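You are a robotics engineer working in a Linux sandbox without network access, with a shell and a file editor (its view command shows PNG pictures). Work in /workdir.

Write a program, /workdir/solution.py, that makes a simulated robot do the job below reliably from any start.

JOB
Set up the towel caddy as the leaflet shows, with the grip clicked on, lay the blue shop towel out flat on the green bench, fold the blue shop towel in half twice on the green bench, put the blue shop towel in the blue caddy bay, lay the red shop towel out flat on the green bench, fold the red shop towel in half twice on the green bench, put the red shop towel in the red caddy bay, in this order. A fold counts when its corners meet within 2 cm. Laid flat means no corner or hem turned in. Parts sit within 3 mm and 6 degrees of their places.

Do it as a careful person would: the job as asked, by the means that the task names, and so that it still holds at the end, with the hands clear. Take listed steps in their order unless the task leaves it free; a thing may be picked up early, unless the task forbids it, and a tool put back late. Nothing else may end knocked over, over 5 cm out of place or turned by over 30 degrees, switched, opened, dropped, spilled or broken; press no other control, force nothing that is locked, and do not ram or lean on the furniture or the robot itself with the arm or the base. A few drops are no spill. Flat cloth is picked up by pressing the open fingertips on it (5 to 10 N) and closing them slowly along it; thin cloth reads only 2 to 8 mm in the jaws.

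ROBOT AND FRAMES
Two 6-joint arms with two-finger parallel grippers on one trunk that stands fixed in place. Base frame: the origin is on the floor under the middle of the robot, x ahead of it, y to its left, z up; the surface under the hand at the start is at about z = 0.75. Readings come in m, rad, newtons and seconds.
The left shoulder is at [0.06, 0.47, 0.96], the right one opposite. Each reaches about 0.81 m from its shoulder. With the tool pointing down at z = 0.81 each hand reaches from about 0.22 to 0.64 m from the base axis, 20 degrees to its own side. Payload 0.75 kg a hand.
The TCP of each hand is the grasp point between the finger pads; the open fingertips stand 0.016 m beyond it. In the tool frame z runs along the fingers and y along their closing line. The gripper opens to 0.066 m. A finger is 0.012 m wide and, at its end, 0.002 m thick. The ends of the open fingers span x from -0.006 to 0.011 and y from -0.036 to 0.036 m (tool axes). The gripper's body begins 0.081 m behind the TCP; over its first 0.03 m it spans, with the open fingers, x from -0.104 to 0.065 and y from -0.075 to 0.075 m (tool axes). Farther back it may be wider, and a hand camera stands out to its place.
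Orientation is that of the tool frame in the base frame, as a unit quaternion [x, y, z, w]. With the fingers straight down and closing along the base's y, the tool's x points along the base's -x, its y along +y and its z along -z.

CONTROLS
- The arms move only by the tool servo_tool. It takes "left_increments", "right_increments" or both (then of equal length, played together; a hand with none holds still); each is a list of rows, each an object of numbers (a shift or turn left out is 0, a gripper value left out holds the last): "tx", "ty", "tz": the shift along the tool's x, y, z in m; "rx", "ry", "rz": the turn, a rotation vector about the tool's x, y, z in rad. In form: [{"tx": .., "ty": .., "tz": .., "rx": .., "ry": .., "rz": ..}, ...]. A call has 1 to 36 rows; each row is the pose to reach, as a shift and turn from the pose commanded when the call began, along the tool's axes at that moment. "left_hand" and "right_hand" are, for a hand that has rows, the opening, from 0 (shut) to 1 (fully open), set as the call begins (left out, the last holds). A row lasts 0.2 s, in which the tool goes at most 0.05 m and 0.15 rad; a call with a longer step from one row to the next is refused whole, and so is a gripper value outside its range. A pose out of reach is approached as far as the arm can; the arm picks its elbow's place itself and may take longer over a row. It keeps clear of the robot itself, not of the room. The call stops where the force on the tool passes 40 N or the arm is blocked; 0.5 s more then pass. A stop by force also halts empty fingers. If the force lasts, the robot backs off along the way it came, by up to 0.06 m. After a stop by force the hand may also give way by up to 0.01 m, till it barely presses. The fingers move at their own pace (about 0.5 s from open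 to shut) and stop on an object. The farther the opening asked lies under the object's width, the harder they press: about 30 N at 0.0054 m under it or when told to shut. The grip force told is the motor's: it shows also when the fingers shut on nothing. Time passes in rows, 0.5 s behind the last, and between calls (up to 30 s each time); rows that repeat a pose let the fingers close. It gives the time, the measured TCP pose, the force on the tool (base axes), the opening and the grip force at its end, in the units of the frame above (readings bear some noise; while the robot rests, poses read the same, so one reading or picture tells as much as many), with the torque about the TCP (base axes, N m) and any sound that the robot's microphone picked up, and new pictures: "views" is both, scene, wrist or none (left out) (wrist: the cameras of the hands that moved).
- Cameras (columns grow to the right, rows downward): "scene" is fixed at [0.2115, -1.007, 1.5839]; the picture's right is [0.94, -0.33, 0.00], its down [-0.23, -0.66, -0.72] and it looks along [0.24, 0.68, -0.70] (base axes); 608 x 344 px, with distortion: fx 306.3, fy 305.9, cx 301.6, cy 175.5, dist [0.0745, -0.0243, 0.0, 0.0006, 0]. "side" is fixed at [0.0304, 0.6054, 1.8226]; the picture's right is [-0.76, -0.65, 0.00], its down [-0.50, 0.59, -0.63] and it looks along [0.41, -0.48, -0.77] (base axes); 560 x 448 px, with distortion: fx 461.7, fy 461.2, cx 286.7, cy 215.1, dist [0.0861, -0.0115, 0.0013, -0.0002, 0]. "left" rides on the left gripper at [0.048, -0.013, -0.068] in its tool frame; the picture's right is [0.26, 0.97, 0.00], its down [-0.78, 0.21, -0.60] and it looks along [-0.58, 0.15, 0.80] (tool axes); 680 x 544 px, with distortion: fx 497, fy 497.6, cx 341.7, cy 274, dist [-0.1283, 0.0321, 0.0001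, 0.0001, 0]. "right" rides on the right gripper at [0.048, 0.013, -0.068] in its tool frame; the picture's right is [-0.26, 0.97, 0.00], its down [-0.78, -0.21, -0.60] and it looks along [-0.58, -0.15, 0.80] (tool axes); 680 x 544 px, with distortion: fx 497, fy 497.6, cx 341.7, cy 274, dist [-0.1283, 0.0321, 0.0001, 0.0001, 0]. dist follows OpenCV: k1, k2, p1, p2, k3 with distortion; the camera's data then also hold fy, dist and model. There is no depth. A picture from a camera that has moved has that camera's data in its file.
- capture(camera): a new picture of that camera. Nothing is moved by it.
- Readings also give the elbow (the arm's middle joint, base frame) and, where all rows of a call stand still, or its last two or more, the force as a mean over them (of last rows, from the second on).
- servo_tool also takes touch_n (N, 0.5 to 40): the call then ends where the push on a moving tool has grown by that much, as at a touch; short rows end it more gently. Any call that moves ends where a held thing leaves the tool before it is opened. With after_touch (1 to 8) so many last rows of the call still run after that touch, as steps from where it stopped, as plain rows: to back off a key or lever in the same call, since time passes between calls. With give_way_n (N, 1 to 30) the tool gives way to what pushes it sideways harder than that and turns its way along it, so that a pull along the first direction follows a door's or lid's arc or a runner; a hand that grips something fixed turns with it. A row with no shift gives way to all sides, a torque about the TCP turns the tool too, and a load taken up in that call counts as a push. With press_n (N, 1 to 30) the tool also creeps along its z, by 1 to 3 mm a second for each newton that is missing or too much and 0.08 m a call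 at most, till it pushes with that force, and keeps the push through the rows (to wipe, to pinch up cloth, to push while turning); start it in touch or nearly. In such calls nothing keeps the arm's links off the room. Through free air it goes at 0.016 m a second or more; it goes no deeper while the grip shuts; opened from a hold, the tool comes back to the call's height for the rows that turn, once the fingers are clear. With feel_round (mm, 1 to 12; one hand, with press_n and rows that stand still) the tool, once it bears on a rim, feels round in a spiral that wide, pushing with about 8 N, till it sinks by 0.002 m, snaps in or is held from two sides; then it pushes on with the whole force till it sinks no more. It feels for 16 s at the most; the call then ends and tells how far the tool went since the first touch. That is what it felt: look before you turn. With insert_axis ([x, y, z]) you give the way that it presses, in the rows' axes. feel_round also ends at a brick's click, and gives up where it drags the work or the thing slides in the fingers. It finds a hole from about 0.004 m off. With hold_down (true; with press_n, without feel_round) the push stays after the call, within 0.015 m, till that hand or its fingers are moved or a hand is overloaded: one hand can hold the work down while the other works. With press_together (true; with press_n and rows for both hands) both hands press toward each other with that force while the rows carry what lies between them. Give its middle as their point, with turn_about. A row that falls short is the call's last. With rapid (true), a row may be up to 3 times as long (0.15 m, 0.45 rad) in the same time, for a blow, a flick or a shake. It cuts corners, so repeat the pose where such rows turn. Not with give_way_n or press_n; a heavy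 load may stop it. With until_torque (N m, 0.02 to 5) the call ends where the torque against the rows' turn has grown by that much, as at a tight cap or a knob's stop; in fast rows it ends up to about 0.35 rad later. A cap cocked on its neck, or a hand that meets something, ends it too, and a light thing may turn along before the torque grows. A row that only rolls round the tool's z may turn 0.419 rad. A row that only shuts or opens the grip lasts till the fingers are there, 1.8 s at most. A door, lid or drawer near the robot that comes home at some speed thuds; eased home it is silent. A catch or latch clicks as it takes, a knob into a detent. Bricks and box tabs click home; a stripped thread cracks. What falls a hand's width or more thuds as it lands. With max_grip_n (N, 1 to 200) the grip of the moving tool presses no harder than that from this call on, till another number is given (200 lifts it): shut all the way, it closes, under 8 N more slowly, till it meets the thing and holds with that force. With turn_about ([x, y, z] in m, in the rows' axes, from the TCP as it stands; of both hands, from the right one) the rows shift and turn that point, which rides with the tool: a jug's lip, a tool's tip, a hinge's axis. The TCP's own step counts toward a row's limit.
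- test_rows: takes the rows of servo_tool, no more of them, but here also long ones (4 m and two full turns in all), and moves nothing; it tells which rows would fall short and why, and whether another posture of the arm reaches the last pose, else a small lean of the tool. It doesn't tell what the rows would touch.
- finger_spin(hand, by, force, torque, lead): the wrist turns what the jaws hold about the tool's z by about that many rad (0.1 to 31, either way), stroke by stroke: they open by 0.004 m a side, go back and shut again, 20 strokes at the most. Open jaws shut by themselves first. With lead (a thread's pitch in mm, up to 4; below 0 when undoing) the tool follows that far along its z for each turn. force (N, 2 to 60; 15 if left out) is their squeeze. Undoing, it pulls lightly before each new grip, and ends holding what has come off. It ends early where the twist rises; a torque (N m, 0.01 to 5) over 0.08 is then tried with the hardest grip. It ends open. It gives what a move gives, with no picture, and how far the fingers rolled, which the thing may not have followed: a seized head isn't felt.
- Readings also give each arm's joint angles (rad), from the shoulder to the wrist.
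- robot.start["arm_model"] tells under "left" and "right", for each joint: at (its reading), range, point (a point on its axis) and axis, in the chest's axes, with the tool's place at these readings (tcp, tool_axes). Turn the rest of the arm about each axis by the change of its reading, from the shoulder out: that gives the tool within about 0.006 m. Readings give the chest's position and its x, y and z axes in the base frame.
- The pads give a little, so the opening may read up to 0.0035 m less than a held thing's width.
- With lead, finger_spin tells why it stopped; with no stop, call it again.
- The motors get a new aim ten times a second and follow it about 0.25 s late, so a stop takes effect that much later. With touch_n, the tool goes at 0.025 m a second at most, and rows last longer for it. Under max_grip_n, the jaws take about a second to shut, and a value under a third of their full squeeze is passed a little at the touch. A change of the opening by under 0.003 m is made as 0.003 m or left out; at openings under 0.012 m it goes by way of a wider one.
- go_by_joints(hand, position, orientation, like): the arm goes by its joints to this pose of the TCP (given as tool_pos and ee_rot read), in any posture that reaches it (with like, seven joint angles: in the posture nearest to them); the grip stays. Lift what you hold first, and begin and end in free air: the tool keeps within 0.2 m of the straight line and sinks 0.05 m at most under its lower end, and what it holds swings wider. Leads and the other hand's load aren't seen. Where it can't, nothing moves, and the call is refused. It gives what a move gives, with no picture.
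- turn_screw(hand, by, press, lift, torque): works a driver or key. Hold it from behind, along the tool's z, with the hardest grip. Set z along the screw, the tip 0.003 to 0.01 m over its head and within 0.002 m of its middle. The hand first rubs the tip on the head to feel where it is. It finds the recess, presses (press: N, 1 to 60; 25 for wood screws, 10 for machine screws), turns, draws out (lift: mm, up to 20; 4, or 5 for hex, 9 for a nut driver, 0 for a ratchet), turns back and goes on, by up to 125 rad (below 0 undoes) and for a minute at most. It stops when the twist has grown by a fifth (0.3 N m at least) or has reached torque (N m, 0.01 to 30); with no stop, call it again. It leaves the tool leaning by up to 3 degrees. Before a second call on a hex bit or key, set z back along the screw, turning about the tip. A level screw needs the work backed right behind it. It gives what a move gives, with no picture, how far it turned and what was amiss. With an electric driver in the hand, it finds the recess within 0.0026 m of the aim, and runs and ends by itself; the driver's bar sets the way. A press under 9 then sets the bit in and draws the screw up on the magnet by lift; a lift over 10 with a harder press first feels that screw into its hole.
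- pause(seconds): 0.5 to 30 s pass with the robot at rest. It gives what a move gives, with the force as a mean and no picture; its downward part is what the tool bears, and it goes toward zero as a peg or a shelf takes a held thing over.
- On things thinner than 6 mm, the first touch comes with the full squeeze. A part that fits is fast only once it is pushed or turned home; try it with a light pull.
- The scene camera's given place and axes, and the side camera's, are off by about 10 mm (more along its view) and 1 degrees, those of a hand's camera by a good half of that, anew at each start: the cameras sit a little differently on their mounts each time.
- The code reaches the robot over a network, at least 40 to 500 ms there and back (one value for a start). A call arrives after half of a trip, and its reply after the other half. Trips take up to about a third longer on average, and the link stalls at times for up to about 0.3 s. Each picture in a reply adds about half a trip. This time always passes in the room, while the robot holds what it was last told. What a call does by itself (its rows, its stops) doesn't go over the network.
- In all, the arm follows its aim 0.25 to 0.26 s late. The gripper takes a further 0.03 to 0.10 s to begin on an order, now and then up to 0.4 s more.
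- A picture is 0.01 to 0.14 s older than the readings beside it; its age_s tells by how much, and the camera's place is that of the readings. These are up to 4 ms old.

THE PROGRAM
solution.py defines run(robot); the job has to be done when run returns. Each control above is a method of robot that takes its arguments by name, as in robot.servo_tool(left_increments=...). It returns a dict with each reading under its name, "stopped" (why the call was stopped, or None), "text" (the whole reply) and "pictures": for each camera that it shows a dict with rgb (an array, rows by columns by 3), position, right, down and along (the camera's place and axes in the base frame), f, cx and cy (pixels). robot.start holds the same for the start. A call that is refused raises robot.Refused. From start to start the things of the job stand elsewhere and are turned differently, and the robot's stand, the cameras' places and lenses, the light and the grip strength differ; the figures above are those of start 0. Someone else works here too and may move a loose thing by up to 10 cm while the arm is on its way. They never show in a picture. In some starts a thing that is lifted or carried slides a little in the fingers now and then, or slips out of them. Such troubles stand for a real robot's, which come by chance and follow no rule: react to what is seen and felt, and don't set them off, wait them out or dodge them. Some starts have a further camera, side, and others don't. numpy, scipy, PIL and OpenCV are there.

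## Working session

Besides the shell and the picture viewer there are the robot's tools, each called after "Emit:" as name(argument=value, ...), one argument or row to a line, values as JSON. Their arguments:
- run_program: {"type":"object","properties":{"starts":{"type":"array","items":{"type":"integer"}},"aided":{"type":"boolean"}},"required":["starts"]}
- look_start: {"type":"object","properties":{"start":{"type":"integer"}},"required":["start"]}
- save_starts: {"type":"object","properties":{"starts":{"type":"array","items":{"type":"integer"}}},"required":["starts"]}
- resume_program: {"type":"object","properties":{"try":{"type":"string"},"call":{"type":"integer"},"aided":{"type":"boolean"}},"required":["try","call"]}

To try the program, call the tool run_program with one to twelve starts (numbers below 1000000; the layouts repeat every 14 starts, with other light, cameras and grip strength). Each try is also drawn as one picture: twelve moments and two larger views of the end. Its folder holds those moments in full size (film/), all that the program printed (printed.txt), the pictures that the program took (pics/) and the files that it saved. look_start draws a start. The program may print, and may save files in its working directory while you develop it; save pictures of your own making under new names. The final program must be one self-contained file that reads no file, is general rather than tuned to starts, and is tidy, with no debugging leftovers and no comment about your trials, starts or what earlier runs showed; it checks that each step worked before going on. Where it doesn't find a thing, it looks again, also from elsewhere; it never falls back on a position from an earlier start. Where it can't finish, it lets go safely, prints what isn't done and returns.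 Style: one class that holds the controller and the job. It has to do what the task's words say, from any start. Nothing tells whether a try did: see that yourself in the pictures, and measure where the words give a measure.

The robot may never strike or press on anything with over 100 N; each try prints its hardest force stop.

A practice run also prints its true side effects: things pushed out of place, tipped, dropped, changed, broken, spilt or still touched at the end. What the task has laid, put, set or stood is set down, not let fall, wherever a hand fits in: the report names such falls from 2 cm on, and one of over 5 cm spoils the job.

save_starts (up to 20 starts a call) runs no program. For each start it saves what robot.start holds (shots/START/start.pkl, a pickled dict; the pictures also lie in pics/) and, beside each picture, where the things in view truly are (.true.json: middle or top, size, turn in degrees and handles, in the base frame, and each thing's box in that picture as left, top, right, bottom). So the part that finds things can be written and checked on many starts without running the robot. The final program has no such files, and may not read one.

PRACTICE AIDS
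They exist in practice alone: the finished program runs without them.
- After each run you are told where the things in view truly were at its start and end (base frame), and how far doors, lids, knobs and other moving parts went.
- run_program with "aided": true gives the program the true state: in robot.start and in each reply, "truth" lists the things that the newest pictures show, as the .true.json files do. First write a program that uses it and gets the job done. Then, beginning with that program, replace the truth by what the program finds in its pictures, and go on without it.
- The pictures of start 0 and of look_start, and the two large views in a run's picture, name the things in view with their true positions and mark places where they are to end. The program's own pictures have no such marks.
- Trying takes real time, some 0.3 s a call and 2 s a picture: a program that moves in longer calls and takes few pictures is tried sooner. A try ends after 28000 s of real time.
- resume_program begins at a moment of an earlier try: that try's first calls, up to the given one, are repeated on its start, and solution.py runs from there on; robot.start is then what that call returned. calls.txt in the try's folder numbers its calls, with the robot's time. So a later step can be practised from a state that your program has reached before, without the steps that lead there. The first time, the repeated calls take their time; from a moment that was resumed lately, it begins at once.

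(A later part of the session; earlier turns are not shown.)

Emit:
run_program(
  starts=[15,16,22,27,17,19,20,21,23,26,24,25],
  aided=true,
)

```text
start 15: the program ran to its end; ended at 635 s after 356 calls; force stops 0; side effects: none; picture: runs/043_start15/film.png
truly, at the start (base frame, m): towel caddy middle [0.417, -0.382, 0.772], turned -82.0 degrees; caddy divider middle [0.605, -0.355, 0.792], turned -82.0 degrees; blue name clip middle [0.28, -0.401, 0.776], turned -82.0 degrees; red name clip middle [0.375, -0.388, 0.776], turned -82.0 degrees; divider grip middle [0.466, -0.375, 0.769], turned -82.0 degrees; blue shop towel middle [0.297, 0.231, 0.768], its own corners [[0.32, 0.31, 0.751], [0.263, 0.245, 0.751], [0.245, 0.111, 0.751], [0.38, 0.222, 0.751]], 24% lying open; green bench top [0.52, -0.05, 0.75], turned -90.0 degrees; blue caddy bay top [0.318, -0.396, 0.756], turned -82.0 degrees; red shop towel middle [0.499, 0.257, 0.767], its own corners [[0.396, 0.22, 0.752], [0.456, 0.223, 0.751], [0.594, 0.3, 0.751], [0.478, 0.359, 0.751]], 28% lying open; red caddy bay top [0.51, -0.369, 0.756], turned -82.0 degrees
truly, at the end (base frame, m): towel caddy middle [0.414, -0.383, 0.772], turned -82.0 degrees; caddy divider middle [0.415, -0.383, 0.792], turned -82.0 degrees; blue name clip middle [0.213, -0.411, 0.785], turned -82.0 degrees; red name clip middle [0.615, -0.355, 0.785], turned -82.0 degrees; divider grip middle [0.415, -0.383, 0.829], turned -82.0 degrees; blue shop towel middle [0.312, -0.387, 0.768], its own corners [[0.364, -0.305, 0.757], [0.351, -0.32, 0.757], [0.328, -0.366, 0.757], [0.36, -0.3, 0.761]], 25% lying open; green bench top [0.52, -0.05, 0.75], turned -90.0 degrees; blue caddy bay top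 [0.315, -0.397, 0.756], turned -82.0 degrees; red shop towel middle [0.499, 0.257, 0.767], its own corners [[0.396, 0.22, 0.752], [0.456, 0.223, 0.751], [0.594, 0.3, 0.751], [0.478, 0.359, 0.751]], 28% lying open; red caddy bay top [0.507, -0.369, 0.756], turned -82.0 degrees; mug middle [0.39, -0.77, 0.972], turned -120.0 degrees; mug middle [0.57, -0.75, 0.972], turned -160.0 degrees; towel caddy leaflet middle [0.759, -0.38, 0.883], turned -90.0 degrees

start 16: the program ran to its end; ended at 559 s after 343 calls; force stops 0; side effects: none; picture: runs/043_start16/film.png
truly, at the start (base frame, m): towel caddy middle [0.427, -0.388, 0.772], turned -96.0 degrees; caddy divider middle [0.616, -0.408, 0.792], turned -96.0 degrees; blue name clip middle [0.29, -0.374, 0.776], turned -96.0 degrees; red name clip middle [0.385, -0.384, 0.776], turned -96.0 degrees; divider grip middle [0.477, -0.393, 0.769], turned -96.0 degrees; blue shop towel middle [0.297, 0.231, 0.768], its own corners [[0.32, 0.31, 0.751], [0.263, 0.245, 0.751], [0.245, 0.111, 0.751], [0.38, 0.222, 0.751]], 24% lying open; green bench top [0.52, -0.05, 0.75], turned -90.0 degrees; blue caddy bay top [0.328, -0.378, 0.756], turned -96.0 degrees; red shop towel middle [0.499, 0.257, 0.767], its own corners [[0.396, 0.22, 0.752], [0.456, 0.223, 0.751], [0.594, 0.3, 0.751], [0.478, 0.359, 0.751]], 28% lying open; red caddy bay top [0.52, -0.398, 0.756], turned -96.0 degrees; mug middle [0.39, -0.77, 0.972], turned -120.0 degrees; towel caddy leaflet middle [0.759, -0.38, 0.883], turned -90.0 degrees; mug middle [0.57, -0.75, 0.972], turned -160.0 degrees
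truly, at the end (base frame, m): towel caddy middle [0.426, -0.387, 0.772], turned -96.0 degrees; caddy divider middle [0.426, -0.387, 0.792], turned -96.0 degrees; blue name clip middle [0.224, -0.366, 0.785], turned -96.0 degrees; red name clip middle [0.628, -0.409, 0.785], turned -96.0 degrees; divider grip middle [0.426, -0.387, 0.829], turned -96.0 degrees; blue shop towel middle [0.324, -0.37, 0.763], its own corners [[0.397, -0.303, 0.757], [0.392, -0.32, 0.758], [0.397, -0.322, 0.757], [0.398, -0.319, 0.759]], 26% lying open; green bench top [0.52, -0.05, 0.75], turned -90.0 degrees; blue caddy bay top [0.326, -0.376, 0.756], turned -96.0 degrees; red shop towel middle [0.499, 0.257, 0.767], its own corners [[0.396, 0.22, 0.752], [0.456, 0.223, 0.751], [0.594, 0.3, 0.751], [0.478, 0.359, 0.751]], 28% lying open; red caddy bay top [0.519, -0.397, 0.756], turned -96.0 degrees; mug middle [0.39, -0.77, 0.972], turned -120.0 degrees; mug middle [0.57, -0.75, 0.972], turned -160.0 degrees; towel caddy leaflet middle [0.759, -0.38, 0.883], turned -90.0 degrees

start 22: the program ran to its end; ended at 406 s after 224 calls; force stops 0; side effects: none; picture: runs/043_start22/film.png
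truly, at the start (base frame, m): towel caddy middle [0.422, -0.39, 0.772], turned -95.0 degrees; caddy divider middle [0.611, -0.407, 0.792], turned -95.0 degrees; blue name clip middle [0.285, -0.377, 0.776], turned -95.0 degrees; red name clip middle [0.38, -0.386, 0.776], turned -95.0 degrees; divider grip middle [0.472, -0.394, 0.769], turned -95.0 degrees; blue shop towel middle [0.297, 0.231, 0.768], its own corners [[0.32, 0.31, 0.751], [0.263, 0.245, 0.751], [0.245, 0.111, 0.751], [0.38, 0.222, 0.751]], 24% lying open; blue caddy bay top [0.322, -0.381, 0.756], turned -95.0 degrees; red shop towel middle [0.499, 0.257, 0.767], its own corners [[0.396, 0.22, 0.752], [0.456, 0.223, 0.751], [0.594, 0.3, 0.751], [0.478, 0.359, 0.751]], 28% lying open; red caddy bay top [0.516, -0.398, 0.756], turned -95.0 degrees; towel caddy leaflet middle [0.759, -0.38, 0.883], turned -90.0 degrees; mug middle [0.39, -0.77, 0.972], turned -120.0 degrees
truly, at the end (base frame, m): towel caddy middle [0.419, -0.39, 0.772], turned -95.0 degrees; caddy divider middle [0.42, -0.389, 0.792], turned -95.0 degrees; blue name clip middle [0.218, -0.371, 0.785], turned -95.0 degrees; red name clip middle [0.622, -0.408, 0.785], turned -95.0 degrees; divider grip middle [0.42, -0.389, 0.829], turned -95.0 degrees; blue shop towel middle [0.44, -0.016, 0.754], its own corners [[0.294, 0.114, 0.752], [0.343, -0.153, 0.751], [0.554, -0.154, 0.753], [0.553, 0.12, 0.751]], 85% lying open; green bench top [0.52, -0.05, 0.75], turned -90.0 degrees; blue caddy bay top [0.32, -0.38, 0.756], turned -95.0 degrees; red shop towel middle [0.499, 0.257, 0.767], its own corners [[0.396, 0.22, 0.752], [0.456, 0.223, 0.751], [0.594, 0.3, 0.751], [0.478, 0.359, 0.751]], 28% lying open; red caddy bay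 top [0.513, -0.398, 0.756], turned -95.0 degrees; mug middle [0.39, -0.77, 0.972], turned -120.0 degrees; mug middle [0.57, -0.75, 0.972], turned -160.0 degrees

start 27: the program ran to its end; ended at 594 s after 365 calls; force stops 0; side effects: none; picture: runs/043_start27/film.png
truly, at the start (base frame, m): towel caddy middle [0.405, -0.379, 0.772], turned -97.0 degrees; caddy divider middle [0.594, -0.402, 0.792], turned -97.0 degrees; blue name clip middle [0.268, -0.363, 0.776], turned -97.0 degrees; red name clip middle [0.364, -0.374, 0.776], turned -97.0 degrees; divider grip middle [0.455, -0.385, 0.769], turned -97.0 degrees; blue shop towel middle [0.296, 0.231, 0.768], its own corners [[0.32, 0.31, 0.751], [0.263, 0.245, 0.751], [0.245, 0.111, 0.751], [0.38, 0.222, 0.751]], 24% lying open; green bench top [0.52, -0.05, 0.75], turned -90.0 degrees; blue caddy bay top [0.306, -0.367, 0.756], turned -97.0 degrees; red shop towel middle [0.499, 0.257, 0.767], its own corners [[0.396, 0.221, 0.752], [0.456, 0.223, 0.751], [0.594, 0.3, 0.751], [0.478, 0.359, 0.751]], 28% lying open; red caddy bay top [0.499, -0.391, 0.756], turned -97.0 degrees; towel caddy leaflet middle [0.746, -0.374, 0.883], turned -91.0 degrees; mug middle [0.39, -0.77, 0.972], turned -120.0 degrees
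truly, at the end (base frame, m): towel caddy middle [0.401, -0.381, 0.772], turned -97.0 degrees; caddy divider middle [0.401, -0.381, 0.792], turned -97.0 degrees; blue name clip middle [0.198, -0.358, 0.785], turned -97.0 degrees; red name clip middle [0.603, -0.403, 0.785], turned -97.0 degrees; divider grip middle [0.401, -0.381, 0.829], turned -97.0 degrees; blue shop towel middle [0.3, -0.356, 0.764], its own corners [[0.371, -0.29, 0.757], [0.358, -0.303, 0.758], [0.361, -0.31, 0.758], [0.367, -0.286, 0.759]], 25% lying open; green bench top [0.52, -0.05, 0.75], turned -90.0 degrees; blue caddy bay top [0.301, -0.369, 0.756], turned -97.0 degrees; red shop towel middle [0.499, 0.257, 0.767], its own corners [[0.396, 0.221, 0.752], [0.456, 0.223, 0.751], [0.594, 0.3, 0.751], [0.478, 0.359, 0.751]], 28% lying open; red caddy bay top [0.494, -0.391, 0.756], turned -97.0 degrees; mug middle [0.39, -0.77, 0.972], turned -120.0 degrees; mug middle [0.57, -0.75, 0.972], turned -160.0 degrees

start 17: the program ran to its end; ended at 232 s after 153 calls; force stops 0; side effects: none; picture: runs/043_start17/film.png
truly, at the start (base frame, m): towel caddy middle [0.408, -0.375, 0.772], turned -91.0 degrees; caddy divider middle [0.598, -0.376, 0.792], turned -91.0 degrees; blue name clip middle [0.27, -0.373, 0.776], turned -91.0 degrees; red name clip middle [0.366, -0.374, 0.776], turned -91.0 degrees; divider grip middle [0.458, -0.375, 0.769], turned -91.0 degrees; blue shop towel middle [0.297, 0.231, 0.768], its own corners [[0.32, 0.31, 0.751], [0.263, 0.245, 0.751], [0.245, 0.111, 0.751], [0.38, 0.222, 0.751]], 24% lying open; green bench top [0.52, -0.05, 0.75], turned -90.0 degrees; blue caddy bay top [0.308, -0.374, 0.756], turned -91.0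 degrees; red shop towel middle [0.499, 0.257, 0.767], its own corners [[0.396, 0.22, 0.752], [0.456, 0.223, 0.751], [0.594, 0.3, 0.751], [0.478, 0.359, 0.751]], 28% lying open; red caddy bay top [0.502, -0.376, 0.756], turned -91.0 degrees
truly, at the end (base frame, m): towel caddy middle [0.408, -0.375, 0.772], turned -91.0 degrees; caddy divider middle [0.598, -0.376, 0.792], turned -91.0 degrees; blue name clip middle [0.27, -0.373, 0.776], turned -91.0 degrees; red name clip middle [0.366, -0.374, 0.776], turned -91.0 degrees; divider grip middle [0.458, -0.375, 0.769], turned -91.0 degrees; blue shop towel middle [0.259, 0.437, 0.761], its own corners [[0.28, 0.517, 0.751], [0.224, 0.453, 0.752], [0.205, 0.32, 0.751], [0.353, 0.416, 0.751]], 27% lying open; green bench top [0.52, -0.05, 0.75], turned -90.0 degrees; blue caddy bay top [0.308, -0.374, 0.756], turned -91.0 degrees; red shop towel middle [0.328, -0.031, 0.76], its own corners [[0.281, -0.152, 0.756], [0.319, -0.111, 0.751], [0.464, 0.057, 0.76], [0.299, 0.107, 0.752]], 43% lying open; red caddy bay top [0.502, -0.376, 0.756], turned -91.0 degrees; mug middle [0.39, -0.77, 0.972], turned -120.0 degrees; mug middle [0.57, -0.75, 0.972], turned -160.0 degrees

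start 19: the program ran to its end; ended at 266 s after 157 calls; force stops 0; side effects: none; picture: runs/043_start19/film.png
truly, at the start (base frame, m): towel caddy middle [0.402, -0.376, 0.772], turned -94.0 degrees; caddy divider middle [0.591, -0.388, 0.792], turned -94.0 degrees; blue name clip middle [0.264, -0.368, 0.776], turned -94.0 degrees; red name clip middle [0.36, -0.374, 0.776], turned -94.0 degrees; divider grip middle [0.452, -0.38, 0.769], turned -94.0 degrees; blue shop towel middle [0.297, 0.231, 0.768], its own corners [[0.32, 0.31, 0.751], [0.263, 0.245, 0.751], [0.245, 0.111, 0.751], [0.38, 0.222, 0.751]], 24% lying open; green bench top [0.52, -0.05, 0.75], turned -90.0 degrees; blue caddy bay top [0.302, -0.37, 0.756], turned -94.0 degrees; red shop towel middle [0.499, 0.257, 0.767], its own corners [[0.396, 0.22, 0.752], [0.456, 0.223, 0.751], [0.594, 0.3, 0.751], [0.478, 0.359, 0.751]], 28% lying open; red caddy bay top [0.495, -0.382, 0.756], turned -94.0 degrees; towel caddy leaflet middle [0.759, -0.38, 0.883], turned -90.0 degrees
truly, at the end (base frame, m): towel caddy middle [0.402, -0.376, 0.772], turned -94.0 degrees; caddy divider middle [0.591, -0.388, 0.792], turned -94.0 degrees; blue name clip middle [0.264, -0.368, 0.776], turned -94.0 degrees; red name clip middle [0.36, -0.374, 0.776], turned -94.0 degrees; divider grip middle [0.452, -0.38, 0.769], turned -94.0 degrees; blue shop towel middle [0.261, 0.44, 0.761], its own corners [[0.282, 0.52, 0.751], [0.229, 0.453, 0.751], [0.212, 0.322, 0.751], [0.35, 0.429, 0.751]], 25% lying open; green bench top [0.52, -0.05, 0.75], turned -90.0 degrees; blue caddy bay top [0.302, -0.37, 0.756], turned -94.0 degrees; red shop towel middle [0.342, 0.006, 0.759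], its own corners [[0.248, -0.126, 0.758], [0.457, -0.07, 0.753], [0.387, 0.169, 0.757], [0.273, 0.118, 0.751]], 59% lying open; red caddy bay top [0.495, -0.382, 0.756], turned -94.0 degrees; mug middle [0.39, -0.77, 0.972], turned -120.0 degrees; mug middle [0.57, -0.75, 0.972], turned -160.0 degrees

start 20: the program ran to its end; ended at 184 s after 116 calls; force stops 0; side effects: none; picture: runs/043_start20/film.png
truly, at the start (base frame, m): towel caddy middle [0.406, -0.4, 0.772], turned -89.0 degrees; caddy divider middle [0.596, -0.398, 0.792], turned -89.0 degrees; blue name clip middle [0.268, -0.401, 0.776], turned -89.0 degrees; red name clip middle [0.364, -0.4, 0.776], turned -89.0 degrees; divider grip middle [0.456, -0.399, 0.769], turned -89.0 degrees; blue shop towel middle [0.297, 0.231, 0.768], its own corners [[0.32, 0.31, 0.751], [0.263, 0.245, 0.751], [0.245, 0.111, 0.751], [0.38, 0.222, 0.751]], 24% lying open; green bench top [0.52, -0.05, 0.75], turned -90.0 degrees; blue caddy bay top [0.306, -0.401, 0.756], turned -89.0 degrees; red shop towel middle [0.499, 0.257, 0.767], its own corners [[0.396, 0.22, 0.752], [0.456, 0.223, 0.751], [0.594, 0.3, 0.751], [0.478, 0.359, 0.751]], 28% lying open; red caddy bay top [0.5, -0.399, 0.756], turned -89.0 degrees; towel caddy leaflet middle [0.739, -0.416, 0.883], turned -91.0 degrees
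truly, at the end (base frame, m): towel caddy middle [0.406, -0.4, 0.772], turned -89.0 degrees; caddy divider middle [0.596, -0.398, 0.792], turned -89.0 degrees; blue name clip middle [0.268, -0.401, 0.776], turned -89.0 degrees; red name clip middle [0.364, -0.4, 0.776], turned -89.0 degrees; divider grip middle [0.456, -0.399, 0.769], turned -89.0 degrees; blue shop towel middle [0.257, 0.438, 0.761], its own corners [[0.279, 0.517, 0.751], [0.222, 0.453, 0.752], [0.205, 0.32, 0.751], [0.348, 0.421, 0.751]], 26% lying open; green bench top [0.52, -0.05, 0.75], turned -90.0 degrees; blue caddy bay top [0.306, -0.401, 0.756], turned -89.0 degrees; red shop towel middle [0.376, -0.027, 0.762], its own corners [[0.283, -0.097, 0.751], [0.334, -0.075, 0.751], [0.522, 0.012, 0.759], [0.367, 0.103, 0.751]], 37% lying open; red caddy bay top [0.5, -0.399, 0.756], turned -89.0 degrees; mug middle [0.39, -0.77, 0.972], turned -120.0 degrees; mug middle [0.57, -0.75, 0.972], turned -160.0 degrees
FAILED see log

start 21: the program ran to its end; ended at 191 s after 116 calls; force stops 0; side effects: none; picture: runs/043_start21/film.png
truly, at the start (base frame, m): towel caddy middle [0.422, -0.408, 0.772], turned -100.0 degrees; caddy divider middle [0.61, -0.44, 0.792], turned -100.0 degrees; blue name clip middle [0.286, -0.384, 0.776], turned -100.0 degrees; red name clip middle [0.381, -0.4, 0.776], turned -100.0 degrees; divider grip middle [0.472, -0.416, 0.769], turned -100.0 degrees; blue shop towel middle [0.297, 0.231, 0.768], its own corners [[0.32, 0.31, 0.751], [0.263, 0.245, 0.751], [0.245, 0.111, 0.751], [0.38, 0.222, 0.751]], 24% lying open; green bench top [0.52, -0.05, 0.75], turned -90.0 degrees; blue caddy bay top [0.324, -0.391, 0.756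], turned -100.0 degrees; red shop towel middle [0.499, 0.257, 0.767], its own corners [[0.396, 0.22, 0.752], [0.456, 0.223, 0.751], [0.594, 0.3, 0.751], [0.478, 0.359, 0.751]], 28% lying open; red caddy bay top [0.515, -0.424, 0.756], turned -100.0 degrees; towel caddy leaflet middle [0.759, -0.38, 0.883], turned -90.0 degrees; mug middle [0.39, -0.77, 0.972], turned -120.0 degrees
truly, at the end (base frame, m): towel caddy middle [0.422, -0.408, 0.772], turned -100.0 degrees; caddy divider middle [0.61, -0.44, 0.792], turned -100.0 degrees; blue name clip middle [0.286, -0.384, 0.776], turned -100.0 degrees; red name clip middle [0.381, -0.4, 0.776], turned -100.0 degrees; divider grip middle [0.472, -0.416, 0.769], turned -100.0 degrees; blue shop towel middle [0.257, 0.444, 0.761], its own corners [[0.277, 0.523, 0.751], [0.224, 0.458, 0.752], [0.206, 0.326, 0.751], [0.35, 0.431, 0.751]], 27% lying open; green bench top [0.52, -0.05, 0.75], turned -90.0 degrees; blue caddy bay top [0.324, -0.391, 0.756], turned -100.0 degrees; red shop towel middle [0.378, -0.019, 0.762], its own corners [[0.284, -0.084, 0.752], [0.335, -0.062, 0.751], [0.522, 0.018, 0.759], [0.366, 0.104, 0.752]], 36% lying open; red caddy bay top [0.515, -0.424, 0.756], turned -100.0 degrees; mug middle [0.39, -0.77, 0.972], turned -120.0 degrees; mug middle [0.57, -0.75, 0.972], turned -160.0 degrees
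FAILED see log

start 23: the program ran to its end; ended at 224 s after 151 calls; force stops 0; side effects: none; picture: runs/043_start23/film.png
truly, at the start (base frame, m): towel caddy middle [0.417, -0.402, 0.772], turned -100.0 degrees; caddy divider middle [0.604, -0.435, 0.792], turned -100.0 degrees; blue name clip middle [0.281, -0.378, 0.776], turned -100.0 degrees; red name clip middle [0.375, -0.395, 0.776], turned -100.0 degrees; divider grip middle [0.466, -0.411, 0.769], turned -100.0 degrees; blue shop towel middle [0.297, 0.231, 0.768], its own corners [[0.32, 0.31, 0.751], [0.263, 0.245, 0.751], [0.245, 0.111, 0.751], [0.38, 0.222, 0.751]], 24% lying open; green bench top [0.52, -0.05, 0.75], turned -90.0 degrees; blue caddy bay top [0.318, -0.385, 0.756], turned -100.0 degrees; red shop towel middle [0.499, 0.257, 0.767], its own corners [[0.396, 0.22, 0.752], [0.456, 0.223, 0.751], [0.594, 0.3, 0.751], [0.478, 0.359, 0.751]], 28% lying open; red caddy bay top [0.509, -0.418, 0.756], turned -100.0 degrees; towel caddy leaflet middle [0.756, -0.386, 0.883], turned -90.0 degrees; mug middle [0.39, -0.77, 0.972], turned -120.0 degrees; mug middle [0.57, -0.75, 0.972], turned -160.0 degrees
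truly, at the end (base frame, m): towel caddy middle [0.417, -0.402, 0.772], turned -100.0 degrees; caddy divider middle [0.604, -0.435, 0.792], turned -100.0 degrees; blue name clip middle [0.281, -0.378, 0.776], turned -100.0 degrees; red name clip middle [0.375, -0.395, 0.776], turned -100.0 degrees; divider grip middle [0.466, -0.411, 0.769], turned -100.0 degrees; blue shop towel middle [0.263, 0.437, 0.761], its own corners [[0.284, 0.518, 0.751], [0.228, 0.451, 0.752], [0.212, 0.318, 0.751], [0.358, 0.419, 0.751]], 27% lying open; green bench top [0.52, -0.05, 0.75], turned -90.0 degrees; blue caddy bay top [0.318, -0.385, 0.756], turned -100.0 degrees; red shop towel middle [0.337, -0.007, 0.761], its own corners [[0.299, -0.141, 0.757], [0.336, -0.076, 0.751], [0.452, 0.107, 0.759], [0.296, 0.117, 0.751]], 41% lying open; red caddy bay top [0.509, -0.418, 0.756], turned -100.0 degrees; mug middle [0.39, -0.77, 0.972], turned -120.0 degrees; mug middle [0.57, -0.75, 0.972], turned -160.0 degrees

start 26: the program ran to its end; ended at 255 s after 151 calls; force stops 0; side effects: none; picture: runs/043_start26/film.png
truly, at the start (base frame, m): towel caddy middle [0.406, -0.404, 0.772], turned -95.0 degrees; caddy divider middle [0.595, -0.419, 0.792], turned -95.0 degrees; blue name clip middle [0.268, -0.393, 0.776], turned -95.0 degrees; red name clip middle [0.364, -0.401, 0.776], turned -95.0 degrees; divider grip middle [0.456, -0.408, 0.769], turned -95.0 degrees; blue shop towel middle [0.296, 0.231, 0.768], its own corners [[0.32, 0.31, 0.751], [0.263, 0.245, 0.751], [0.245, 0.111, 0.751], [0.38, 0.222, 0.751]], 24% lying open; green bench top [0.52, -0.05, 0.75], turned -90.0 degrees; blue caddy bay top [0.306, -0.396, 0.756],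 turned -95.0 degrees; red shop towel middle [0.499, 0.257, 0.767], its own corners [[0.396, 0.221, 0.752], [0.456, 0.223, 0.751], [0.594, 0.3, 0.751], [0.478, 0.359, 0.751]], 28% lying open; red caddy bay top [0.5, -0.411, 0.756], turned -95.0 degrees; mug middle [0.39, -0.77, 0.972], turned -120.0 degrees; towel caddy leaflet middle [0.754, -0.357, 0.883], turned -91.0 degrees
truly, at the end (base frame, m): towel caddy middle [0.406, -0.404, 0.772], turned -95.0 degrees; caddy divider middle [0.595, -0.419, 0.792], turned -95.0 degrees; blue name clip middle [0.268, -0.393, 0.776], turned -95.0 degrees; red name clip middle [0.364, -0.401, 0.776], turned -95.0 degrees; divider grip middle [0.456, -0.408, 0.769], turned -95.0 degrees; blue shop towel middle [0.259, 0.437, 0.761], its own corners [[0.279, 0.517, 0.751], [0.225, 0.451, 0.752], [0.206, 0.32, 0.751], [0.355, 0.416, 0.751]], 27% lying open; green bench top [0.52, -0.05, 0.75], turned -90.0 degrees; blue caddy bay top [0.306, -0.396, 0.756], turned -95.0 degrees; red shop towel middle [0.331, -0.001, 0.76], its own corners [[0.284, -0.114, 0.76], [0.327, -0.071, 0.753], [0.449, 0.106, 0.759], [0.291, 0.121, 0.751]], 41% lying open; red caddy bay top [0.5, -0.411, 0.756], turned -95.0 degrees; mug middle [0.39, -0.77, 0.972], turned -120.0 degrees; mug middle [0.57, -0.75, 0.972], turned -160.0 degrees

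start 24: the program ran to its end; ended at 257 s after 147 calls; force stops 0; side effects: none; picture: runs/043_start24/film.png
truly, at the start (base frame, m): towel caddy middle [0.414, -0.405, 0.772], turned -104.0 degrees; caddy divider middle [0.599, -0.45, 0.792], turned -104.0 degrees; blue name clip middle [0.28, -0.373, 0.776], turned -104.0 degrees; red name clip middle [0.374, -0.396, 0.776], turned -104.0 degrees; divider grip middle [0.463, -0.417, 0.769], turned -104.0 degrees; blue shop towel middle [0.297, 0.231, 0.768], its own corners [[0.32, 0.31, 0.751], [0.263, 0.245, 0.751], [0.245, 0.111, 0.751], [0.38, 0.222, 0.751]], 24% lying open; green bench top [0.52, -0.05, 0.75], turned -90.0 degrees; blue caddy bay top [0.317, -0.382, 0.756], turned -104.0 degrees; red shop towel middle [0.499, 0.257, 0.767], its own corners [[0.396, 0.22, 0.752], [0.456, 0.223, 0.751], [0.594, 0.3, 0.751], [0.478, 0.359, 0.751]], 28% lying open; red caddy bay top [0.506, -0.427, 0.756], turned -104.0 degrees
truly, at the end (base frame, m): towel caddy middle [0.414, -0.405, 0.772], turned -104.0 degrees; caddy divider middle [0.599, -0.45, 0.792], turned -104.0 degrees; blue name clip middle [0.28, -0.373, 0.776], turned -104.0 degrees; red name clip middle [0.374, -0.396, 0.776], turned -104.0 degrees; divider grip middle [0.463, -0.417, 0.769], turned -104.0 degrees; blue shop towel middle [0.258, 0.44, 0.761], its own corners [[0.278, 0.521, 0.751], [0.223, 0.454, 0.751], [0.205, 0.324, 0.751], [0.354, 0.419, 0.751]], 27% lying open; green bench top [0.52, -0.05, 0.75], turned -90.0 degrees; blue caddy bay top [0.317, -0.382, 0.756], turned -104.0 degrees; red shop towel middle [0.467, -0.034, 0.756], its own corners [[0.568, 0.127, 0.751], [0.323, 0.038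, 0.754], [0.393, -0.117, 0.751], [0.602, -0.116, 0.751]], 78% lying open; red caddy bay top [0.506, -0.427, 0.756], turned -104.0 degrees; mug middle [0.39, -0.77, 0.972], turned -120.0 degrees; mug middle [0.57, -0.75, 0.972], turned -160.0 degrees

start 25: the program ran to its end; ended at 250 s after 149 calls; force stops 1, the hardest at 40 N; side effects: none; picture: runs/043_start25/film.png
truly, at the start (base frame, m): towel caddy middle [0.396, -0.402, 0.772], turned -87.0 degrees; caddy divider middle [0.586, -0.394, 0.792], turned -87.0 degrees; blue name clip middle [0.258, -0.408, 0.776], turned -87.0 degrees; red name clip middle [0.354, -0.404, 0.776], turned -87.0 degrees; divider grip middle [0.446, -0.4, 0.769], turned -87.0 degrees; blue shop towel middle [0.297, 0.231, 0.768], its own corners [[0.32, 0.31, 0.751], [0.263, 0.245, 0.751], [0.245, 0.111, 0.751], [0.38, 0.222, 0.751]], 24% lying open; green bench top [0.52, -0.05, 0.75], turned -90.0 degrees; blue caddy bay top [0.296, -0.406, 0.756], turned -87.0 degrees; red shop towel middle [0.499, 0.257, 0.767], its own corners [[0.396, 0.22, 0.752], [0.456, 0.223, 0.751], [0.594, 0.3, 0.751], [0.478, 0.359, 0.751]], 28% lying open; red caddy bay top [0.49, -0.398, 0.756], turned -87.0 degrees; towel caddy leaflet middle [0.745, -0.37, 0.883], turned -87.0 degrees; mug middle [0.39, -0.77, 0.972], turned -120.0 degrees; mug middle [0.57, -0.75, 0.972], turned -160.0 degrees
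truly, at the end (base frame, m): towel caddy middle [0.396, -0.402, 0.772], turned -87.0 degrees; caddy divider middle [0.586, -0.394, 0.792], turned -87.0 degrees; blue name clip middle [0.258, -0.408, 0.776], turned -87.0 degrees; red name clip middle [0.354, -0.404, 0.776], turned -87.0 degrees; divider grip middle [0.446, -0.4, 0.769], turned -87.0 degrees; blue shop towel middle [0.259, 0.44, 0.761], its own corners [[0.281, 0.516, 0.751], [0.223, 0.456, 0.751], [0.204, 0.322, 0.751], [0.351, 0.42, 0.751]], 27% lying open; green bench top [0.52, -0.05, 0.75], turned -90.0 degrees; blue caddy bay top [0.296, -0.406, 0.756], turned -87.0 degrees; red shop towel middle [0.402, 0.097, 0.757], its own corners [[0.518, 0.051, 0.751], [0.558, 0.133, 0.753], [0.3, 0.102, 0.751], [0.298, 0.105, 0.753]], 44% lying open; red caddy bay top [0.49, -0.398, 0.756], turned -87.0 degrees; mug middle [0.39, -0.77, 0.972], turned -120.0 degrees; mug middle [0.57, -0.75, 0.972], turned -160.0 degrees
```

```bash
cd /workdir && cat src/p0_head.py src/p1_init.py src/p2_motion.py
```

```text
"""Sets up the towel caddy, then flattens, folds and stows the two shop towels.

World coordinates are the robot's base frame. The caddy's frame has its origin on the bench
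under the caddy's middle, u along the caddy toward the RED bay, v to the left and z up.
A pose is a pair (position, rotation matrix).
"""
import itertools
from types import SimpleNamespace

import cv2
import numpy as np
from scipy import ndimage
from scipy.optimize import least_squares
from scipy.spatial.transform import Rotation

HANDS = ("left", "right")
UP = np.array([0.0, 0.0, 1.0])
BENCH_Z = 0.75
JAW = 0.066                      # full opening
FINGERTIP = np.array([0.0039, 0.0, 0.0155])
PAD = FINGERTIP - [0, 0, 0.006]  # where a held part pivots

# Arm: the six live joints among the seven readings, and how stiffly their motors hold (N m/rad).
JOINTS = [0, 1, 3, 4, 5, 6]
STIFFNESS = np.array([80.0, 135.0, 200.0, 30.0, 60.0, 12.0])
ROW_TIME, ROW_SHIFT, ROW_TURN, MAX_ROWS = 0.2, 0.049, 0.147, 36

# Where the hands wait, and their views of the caddy for calibration: the TCP's offset from the
# caddy's middle (m), then yaw, pitch and roll (degrees).
PARKED = {"left": (0.27, 0.40, 1.05), "right": (0.27, -0.45, 1.08)}
CADDY_VIEWS = {
    "right": [(0.04, -0.08, 0.21, 85, 12, 10), (0.01, -0.08, 0.22, 70, -5, 35), (-0.09, 0.12, 0.25, 70, -40, -35),
              (-0.18, 0.04, 0.19, 5, 35, 10), (-0.09, 0.23, 0.20, -30, 30, -35), (-0.01, 0.14, 0.19, -55, 0, -35),
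              (0.06, -0.03, 0.34, -110, -40, -25), (-0.14, -0.01, 0.24, -105, -35, 40)],
    "left": [(0.03, 0.48, 0.22, -120, 40, 35), (-0.10, 0.46, 0.38, -125, 10, 50), (-0.15, 0.33, 0.29, -120, -25, 40),
             (-0.01, 0.39, 0.19, -60, 40, -50), (-0.13, 0.27, 0.27, 0, -35, -50), (-0.13, 0.38, 0.24, 0, -10, -50)]}

# How far the joints' zeros, the camera's place and turn and the shoulder's place and tilt may be off.
CALIBRATION_SPREAD = [0.015] * 3 + [0.06, 0.04, 0.04] + [0.01] * 3 + [0.015] * 3 + [0.005, 0.005, 0.002] + [0.006] * 2

# The caddy, in its own frame.
CADDY_U, CADDY_V, RIM, FLOOR = 0.206, 0.101, 0.045, 0.006
LABELS = {"red": 0.094, "blue": -0.100}
SPARE_SLOT = (0.190, 0.0, FLOOR)

# Looks at the caddy: the place (u, v), the camera's distance and the hand's yaw and pitch (degrees).
SURVEYS = [[(0.10, 0, 0.30, 0, -5), (-0.04, 0, 0.30, 0, -50), (-0.10, 0, 0.28, 0, -28)],
           [(0.08, 0, 0.33, 90, -20), (-0.08, 0, 0.33, 90, -20), (0, 0, 0.33, -80, -20), (0.16, 0, 0.25, 0, -15)],
           [(0, 0, 0.36, 0, -30), (-0.1, 0.2, 0.33, 0, -25), (0.12, 0.2, 0.33, 0, -10), (-0.1, -0.17, 0.3, 0, -25),
            (0.1, -0.17, 0.3, 0, -10)]]
STANDING = [0.01, 0.01, 0.0002, 0.002, 0.002, 0.1]      # how far a standing part may be from a guess

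# The parts, in the leaflet's order. Each is a plate across the caddy with its origin in the middle of
# its foot: half of its outline (v, z), its thickness and how its edges are rounded. hold is the height
# of the fingertips on it and entry its height over the seat where it first meets the caddy. It goes in
# leaning toward +u or -u, so that one edge catches while it slides in from beside its place.
CLIP = dict(outline=[(0.025, 0), (0.025, 0.040)], thick=0.015, rounded=0.0005, hold=0.029, by_ends=True,
            entry=0.030, notch=0.008, feel=2, push=8)
DIVIDER = SimpleNamespace(
    name="divider", colour="brown", outline=[(0.094, 0), (0.094, 0.039), (0.045, 0.060), (0.030, 0.060), (0.030, 0.072)],
    thick=0.008, rounded=0.0, hold=0.050, by_ends=False, pitch=0.0, seat=(0, 0, FLOOR), pause=0.05, entry=0.039,
    notch=0.0, lean=0.26, beside=-0.0025, feel=4, push=4, view=(0.0, 0, 0.27, 0, 5))
GRIP = SimpleNamespace(
    name="grip", colour="grey", outline=[(0.042, 0), (0.042, 0.026)], thick=0.020, rounded=0.003, hold=0.010,
    by_ends=False, pitch=0.0, seat=(0, 0, 0.066), pause=0.0, entry=0.012, notch=0.0, lean=-0.26, beside=-0.003,
    feel=4, push=28, view=(0.02, 0, 0.27, 0, 5))
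PARTS = [DIVIDER, GRIP,
         SimpleNamespace(name="red clip", colour="red", pitch=0.1, seat=(0.203, 0, 0.015), pause=-0.17, lean=-0.26,
                         beside=-0.003, view=(0.15, 0, 0.22, 0, 0), **CLIP),
         SimpleNamespace(name="blue clip", colour="blue", pitch=-0.3, seat=(-0.203, 0, 0.015), pause=0.0, lean=0.26,
                         beside=0.003, view=(-0.15, 0, 0.22, 170, 0), **CLIP)]

# The towels: their side, and the middle of the place where they are laid out and folded.
SIDE = 0.276
WORK = np.array([0.405, -0.015, BENCH_Z])
TOWEL_PLACES = [(0.40, 0.25), WORK[:2], (0.62, 0.05), (0.62, 0.38), (0.28, 0.42), (0.40, -0.38)]
TOWEL_VIEWS = [("right", (0.3, -0.45)), ("left", (0.3, 0.45)), ("left", (-0.5, 0.0))]
INSET = 0.011                    # from a towel's side to the hand on its hem

# The way of a hem that is lifted and laid away from the robot (x, height), and that of a towel
# that hangs from its middle and is drawn down (run and height, as shares of the hanging length).
LIFT = [(-0.075, 0.22), (-0.135, 0.31), (-0.17, 0.30)]
LAY = [(-0.17, 0.27), (-0.12, 0.25), (-0.06, 0.22), (0.0, 0.16), (0.055, 0.085), (0.095, 0.035), (0.135, 0.006)]
DRAPES = [[(0.0, 1.2), (0.16, 1.06), (0.56, 0.97), (0.97, 0.85), (1.33, 0.63), (1.69, 0.33), (1.97, 0.06)],
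          [(0.0, 1.27), (0.19, 1.12), (0.67, 1.01), (1.25, 0.87), (1.63, 0.65), (1.97, 0.35), (2.2, 0.07)]]
TUNE = SimpleNamespace(smooth=1, bites=(0.040, 0.066), insets=(0.020, 0.020),
                       scoop=0.054, tilt=0.05, force=4, release=0.6, steps=12, passes=1)

# The way of a folded towel's spine over the caddy's left side into a bay (v, z), and the looks at the bays.
STOW = [(0.17, 0.15), (0.12, 0.125), (0.06, 0.105), (0.025, 0.08), (-0.005, 0.045), (-0.022, 0.014)]
BAY_VIEWS = {colour: [(u, 0, 0.33, 90, -35), (u, 0, 0.33, -135, -35)] for colour, u in LABELS.items()}


class JobError(Exception):
    """A step could not be finished."""


def turn(vector):
    """Rotation matrix of a rotation vector."""
    return cv2.Rodrigues(np.asarray(vector, float))[0]


def turn_of(matrix):
    """Rotation vector of a rotation matrix."""
    return Rotation.from_matrix(matrix).as_rotvec()


def unit(vector):
    vector = np.asarray(vector, float)
    return vector / (np.linalg.norm(vector, axis=-1, keepdims=True) + 1e-12)


def wrap(angle):
    return (angle + np.pi) % (2 * np.pi) - np.pi


def heading(angle):
    return np.array([np.cos(angle), np.sin(angle), 0.0])


def bearing(vector):
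    return float(np.arctan2(vector[1], vector[0]))


def at(point, height):
    """The point above the bench at this height."""
    return np.array([point[0], point[1], BENCH_Z + height])


def hand_down(yaw, pitch=0.0, roll=0.0):
    """Fingers down, the camera looking toward yaw; pitch leans them ahead, roll to the left."""
    return turn([0, 0, yaw]) @ turn([0, -pitch, 0]) @ turn([roll, 0, 0]) @ np.diag([-1.0, 1.0, -1.0])


def fingertips_at(point, rotation):
    """The tool's pose that puts the fingertips at the point."""
    return np.asarray(point, float) - rotation @ FINGERTIP, rotation


def fingertips_of(pose):
    return pose[0] + pose[1] @ FINGERTIP


def fingertips_over(point, rotation, height=0.0):
    """The tool's pose with the fingertips over the point and their lowest corner at this height."""
    return fingertips_at(at(point, height + 0.005 * abs(rotation[2, 0])), rotation)


def body_of(pose):
    """The corners of a box round the gripper's body."""
    return pose[0] + np.array(list(itertools.product((-0.105, 0.07), (-0.075, 0.075), (-0.081, -0.14)))) @ pose[1].T


def placed(u=0.0, v=0.0, z=0.0):
    return np.array([u, v, z], float), np.eye(3)


def raised(pose, height):
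    return pose[0] + height * UP, pose[1]


def compose(a, b):
    return a[0] + a[1] @ b[0], a[1] @ b[1]


def invert(a):
    return -a[1].T @ a[0], a[1].T


def blend(a, b, share):
    return a[0] + share * (b[0] - a[0]), turn(share * turn_of(b[1] @ a[1].T)) @ a[1]


def nudge(pose, step):
    """The pose shifted and turned in place by a six-vector in the outer frame."""
    return pose[0] + step[:3], turn(step[3:]) @ pose[1]


def gap(a, b):
    """The six-vector that nudges pose a into pose b."""
    return np.r_[b[0] - a[0], turn_of(b[1] @ a[1].T)]


def project(view, camera, points):
    """Pixels of points, for the view's lens at this camera pose."""
    local = (np.reshape(points, (-1, 3)) - camera[0]) @ camera[1]
    x, y = local[:, :2].T / np.maximum(local[:, 2], 1e-3)
    r2 = np.minimum(x * x + y * y, 2.0)
    k1, k2, p1, p2 = view.dist[:4]
    radial = 1 + k1 * r2 + k2 * r2 * r2
    bent = np.c_[x * radial + 2 * p1 * x * y + p2 * (r2 + 2 * x * x),
                 y * radial + p1 * (r2 + 2 * y * y) + 2 * p2 * x * y]
    return bent * view.lens.diagonal()[:2] + view.lens[:2, 2]


def rays(view, pixels):
    """World directions of pixels."""
    flat = cv2.undistortPoints(np.reshape(pixels, (-1, 1, 2)).astype(float), view.lens, view.dist)[:, 0]
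    return np.c_[flat, np.ones(len(flat))] @ view.camera[1].T


def on_level(view, pixels, height):
    """Where pixels lie if they are at this height over the bench."""
    way = rays(view, pixels)
    return view.camera[0] + way * ((BENCH_Z + height - view.camera[0][2]) / way[:, 2:])


def sample(image, pixels):
    """The values of an image or a mask at pixels (a two-dimensional array of them), zero outside."""
    pixels = pixels.astype(np.float32)
    values = cv2.remap(image, pixels[..., 0], pixels[..., 1], cv2.INTER_LINEAR, borderValue=0)
    return values / np.float32(255 if image.ndim == 2 else 1)


def grid(low, high, step, height=0.0):
    """Points over the bench: rows run along x, columns along y."""
    x, y = np.meshgrid(np.arange(low[0], high[0], step), np.arange(low[1], high[1], step), indexing="ij")
    return np.dstack([x, y, np.full_like(x, BENCH_Z + height)])


def pixels_of(view, points):
    """The pixels of a grid of world points; those behind the camera lie far outside."""
    pixels = project(view, view.camera, points).reshape(*points.shape[:-1], 2)
    local = (points - view.camera[0]) @ view.camera[1]
    pixels[np.linalg.norm(local[..., :2], axis=-1) > 1.3 * local[..., 2]] = -100
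    return pixels


def chroma(rgb, blur=0.8):
    """Log red/green, log blue/green and brightness."""
    image = cv2.GaussianBlur(rgb.astype(np.float32), (0, 0), blur) + 2
    return np.log(image[..., 0] / image[..., 1]), np.log(image[..., 2] / image[..., 1]), image.max(2)


def edge(start, end, outward, inside, outside, spacing=0.004):
    """A straight edge of a model, between two kinds of colour."""
    start, end = np.array(start, float), np.array(end, float)
    length = np.linalg.norm(end - start)
    along = np.linspace(0.0015, length - 0.0015, max(3, int(length / spacing)))
    return SimpleNamespace(points=start + along[:, None] * unit(end - start), tangent=unit(end - start),
                           outward=np.array(outward, float), inside=inside, outside=outside)


class TowelJob:
    """The controller of both arms and the job they do."""

    def __init__(self, robot):
        self.robot = robot
        self.state = robot.start
        self.arms = {hand: self.make_arm(hand) for hand in HANDS}
        for hand, arm in self.arms.items():
            picture = robot.start["pictures"][hand]
            arm.command = arm.goal = self.read_pose(hand)
            arm.mount = arm.read_mount = compose(invert(arm.goal), self.read_camera(picture))
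            arm.gains = self.white_balance(picture["rgb"])
        self.caddy = self.held = None
        self.laid = 1
        self.chance = np.random.default_rng(0)

    # ------------------------------------------------------------------ kinematics

    def make_arm(self, hand):
        start = self.robot.start
        model = start["arm_model"][hand]
        chest, axes = np.array(start["chest position"]), np.array(start["chest axes"]).T
        limits = np.array(model["range"])[JOINTS]
        tool = Rotation.from_matrix(axes @ np.array(model["tool_axes"]).T).as_matrix()
        return SimpleNamespace(
            home=np.array(model["at"])[JOINTS], low=limits[:, 0], high=limits[:, 1],
            points=chest + np.array(model["point"])[JOINTS] @ axes.T,
            axes=unit(np.array(model["axis"])[JOINTS] @ axes.T),
            tool=(chest + axes @ np.array(model["tcp"]), tool),
            offset=np.zeros(6), base=(np.zeros(3), np.eye(3)), way=np.zeros(6), opening=1.0, lost=True)

    def forward(self, hand, q):
        """The tool's pose and Jacobian at these joint angles."""
        arm = self.arms[hand]
        (shift, rotation), axes, points = arm.base, [], []
        for axis, point, angle in zip(arm.axes, arm.points, q - arm.home):
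            axes.append(rotation @ axis)
            points.append(rotation @ point + shift)
            rotation = rotation @ turn(axis * angle)
            shift = points[-1] - rotation @ point
        pose = compose((shift, rotation), arm.tool)
        axes = np.array(axes)
        return pose, np.vstack([np.cross(axes, pose[0] - np.array(points)).T, axes.T])

    def inverse(self, hand, pose, seed):
        """Joint angles near the seed for this pose, and how far they miss it."""
        q = np.array(seed, float)
        for _ in range(40):
            now, jacobian = self.forward(hand, q)
            miss = gap(now, pose)
            if np.abs(miss).max() < 1e-5:
                break
            step = np.linalg.solve(jacobian.T @ jacobian + 1e-5 * np.eye(6), jacobian.T @ miss)
            q += step * min(1.0, 0.4 / np.abs(step).max())
        return q, np.abs(miss).max()

    def posture(self, hand, pose, margin=0.06):
        """Elbow-up joint angles for this pose, or None where it is not comfortably in reach."""
        arm = self.arms[hand]
        side = np.sign(arm.axes[0][2])
        wrist = pose[0] - 0.2 * pose[1][:, 2] - arm.points[1]
        if np.linalg.norm(wrist) > 0.6 - margin / 8:
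            return None
        azimuth = bearing(wrist)
        roll = wrap(azimuth - bearing(turn([0, 0, -np.pi / 2]) @ pose[1][:, 1]))
        q, miss = self.inverse(hand, pose, [side * azimuth, 0.3, 1.6, 0.0, 1.3, side * roll])
        inside = (q > arm.low + margin).all() and (q < arm.high - margin).all()
        return q if miss < 1e-4 and inside and q[4] > 0.25 else None

    def read_pose(self, hand):
        rotation = Rotation.from_quat(self.state[hand + "_ee_rot"]).as_matrix()
        return compose(self.arms[hand].base, (np.array(self.state[hand + "_tool_pos"]), rotation))

    def joints(self, hand):
        """The true joint angles: the motors' readings plus their calibrated offsets."""
        seed = np.array(self.state[hand + "_joint angles"])[JOINTS]
        return self.inverse(hand, self.read_pose(hand), seed)[0] + self.arms[hand].offset

    def pose(self, hand):
        return self.forward(hand, self.joints(hand))[0]

    def width(self, hand):
        return self.state[hand + "_gripper_width"]

    # ---------------------------------------------------------------------- motion

    @staticmethod
    def lag(q, way):
        """How far each joint rests from its command after moving that way (sag and friction)."""
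        upper, fore, tool = np.sin([q[1] + 0.197, q[1] + q[2], q[1] + q[2] + q[4]])
        rising = [-2.8, -13.8 + 8.9 * upper + 13.5 * fore + 4.9 * tool, -1.0, -2.3, -4.6, -2.9]
        falling = [2.8, 9.5 + 26.4 * upper + 19.2 * fore + 5.1 * tool, 14.5, 2.3, 3.0, 2.9]
        return (np.array(rising) * (1 + way) + np.array(falling) * (1 - way)) / 2000

    def commands(self, hand, path, forces):
        """Poses to command so that the soft arm follows the path and pushes with the forces."""
        arm = self.arms[hand]
        q = anchor = self.joints(hand)
        way, poses = arm.way.copy(), []
        for pose, force in zip(path, forces):
            q, miss = self.inverse(hand, pose, q)
            if miss > 1e-3 or (q < arm.low).any() or (q > arm.high).any():
                raise JobError(f"the {hand} hand cannot reach {np.round(pose[0], 2)}")
            moved = np.abs(q - anchor) > 0.0008
            way[moved], anchor = np.sign(q - anchor)[moved], np.where(moved, q, anchor)
            bend = self.forward(hand, q)[1][:3].T @ force / STIFFNESS
            poses.append(self.forward(hand, q - arm.offset - self.lag(q, way) + bend)[0])
        return poses, way

    def servo(self, commands, grip=None, **options):
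        """Plays commanded poses, as many for each hand. Returns why it stopped early, if it did."""
        queue = [{hand: self.arms[hand].command for hand in commands}]
        for poses in zip(*commands.values()):
            last, row = queue[-1], dict(zip(commands, poses))
            steps = [gap(last[hand], row[hand]) for hand in commands]
            parts = int(max(max(np.linalg.norm(s[:3]) / ROW_SHIFT, np.linalg.norm(s[3:]) / ROW_TURN)
                            for s in steps) / (2.9 if options.get("rapid") else 1)) + 1
            queue += [{hand: blend(last[hand], row[hand], k / parts) for hand in commands}
                      for k in range(1, parts + 1)]
        for first in range(1, len(queue), MAX_ROWS):
            rows, call = queue[first:first + MAX_ROWS], dict(options)
            for hand in commands:
                arm = self.arms[hand]
                shifts = [compose(invert(arm.command), row[hand]) for row in rows]
                call[hand + "_increments"] = [
                    dict(zip(("tx", "ty", "tz", "rx", "ry", "rz"), map(float, (*p, *turn_of(r)))))
                    for p, r in shifts]
                if grip and hand in grip:
                    call[hand + "_hand"] = arm.opening = float(np.clip(grip[hand], 0, 1))
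            self.state = self.robot.servo_tool(**call)
            for hand in commands:
                self.arms[hand].command = rows[-1][hand]
            stopped = self.state["stopped"] or next(
                (news for news in ("out of reach", "commanded pose") if news in self.state["text"]), None)
            if stopped:
                for hand in commands:
                    self.arms[hand].lost = True
                return stopped
        return None

    def jump(self, hand, pose, q=None):
        """Goes by the joints through free air; this also makes the commanded pose known again."""
        arm = self.arms[hand]
        q = self.posture(hand, pose, 0.02) if q is None else q
        if q is None:
            raise JobError(f"the {hand} hand cannot reach {np.round(pose[0], 2)}")
        way = q - self.joints(hand)
        way = np.sign(way) * (np.abs(way) > 0.003)
        motors = q - arm.offset - self.lag(q, way)
        command = self.forward(hand, motors)[0]
        position, rotation = compose(invert(arm.base), command)
        self.state = self.robot.go_by_joints(
            hand=hand, position=position.tolist(), orientation=Rotation.from_matrix(rotation).as_quat().tolist(),
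            like=np.insert(motors, 2, 0.0).tolist())
        arm.command, arm.goal, arm.way, arm.lost = command, pose, way, False

    def try_jump(self, hand, pose):
        """Jumps to the pose if there is a way, and tells whether there was."""
        try:
            self.jump(hand, pose)
        except (JobError, self.robot.Refused):
            return False
        return True

    def follow(self, paths, grip=None, forces=None, **options):
        """Follows one pose a row with each hand. Returns why it stopped early, if it did."""
        commands = {}
        for hand, path in paths.items():
            arm = self.arms[hand]
            if arm.lost:
                self.jump(hand, self.pose(hand), self.joints(hand))
            push = (forces or {}).get(hand, np.zeros(3))
            commands[hand], arm.way = self.commands(hand, path, np.broadcast_to(push, (len(path), 3)))
            arm.goal = path[-1]
        return self.servo(commands, grip, **options)

    def move(self, routes, speed=0.2, rest=0, **options):
        """Eases each hand through its waypoints (poses, or points at the same orientation)."""
        legs = {}
        for hand, route in routes.items():
            legs[hand] = [self.pose(hand)]
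            facing = self.arms[hand].goal[1]
            for stop in route if isinstance(route, list) else [route]:
                facing = stop[1] if isinstance(stop, tuple) else facing
                legs[hand].append(stop if isinstance(stop, tuple) else (np.array(stop, float), facing))
        times = np.max([[max(np.linalg.norm(step[:3]) / speed, np.linalg.norm(step[3:]) / 0.62, 0.01)
                         for step in map(gap, leg[:-1], leg[1:])] for leg in legs.values()], axis=0)
        marks = np.r_[0, np.cumsum(times)]
        count = int(np.ceil(marks[-1] / ROW_TIME)) + 1
        pace = np.minimum(1, np.minimum(np.arange(count) + 0.6, np.arange(count, 0, -1) - 0.4))
        places = np.interp(np.cumsum(pace) / pace.sum() * marks[-1], marks, np.arange(len(marks)))
        paths = {hand: [blend(leg[k], leg[k + 1], place - k)
                        for place in places for k in [min(int(place), len(leg) - 2)]] + [leg[-1]] * rest
                 for hand, leg in legs.items()}
        return self.follow(paths, **options)

    def hold(self, hands, rows=1, **options):
        """Keeps the commanded poses for some rows, as while the fingers move."""
        return self.servo({hand: [self.arms[hand].command] * rows for hand in hands}, **options)
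```

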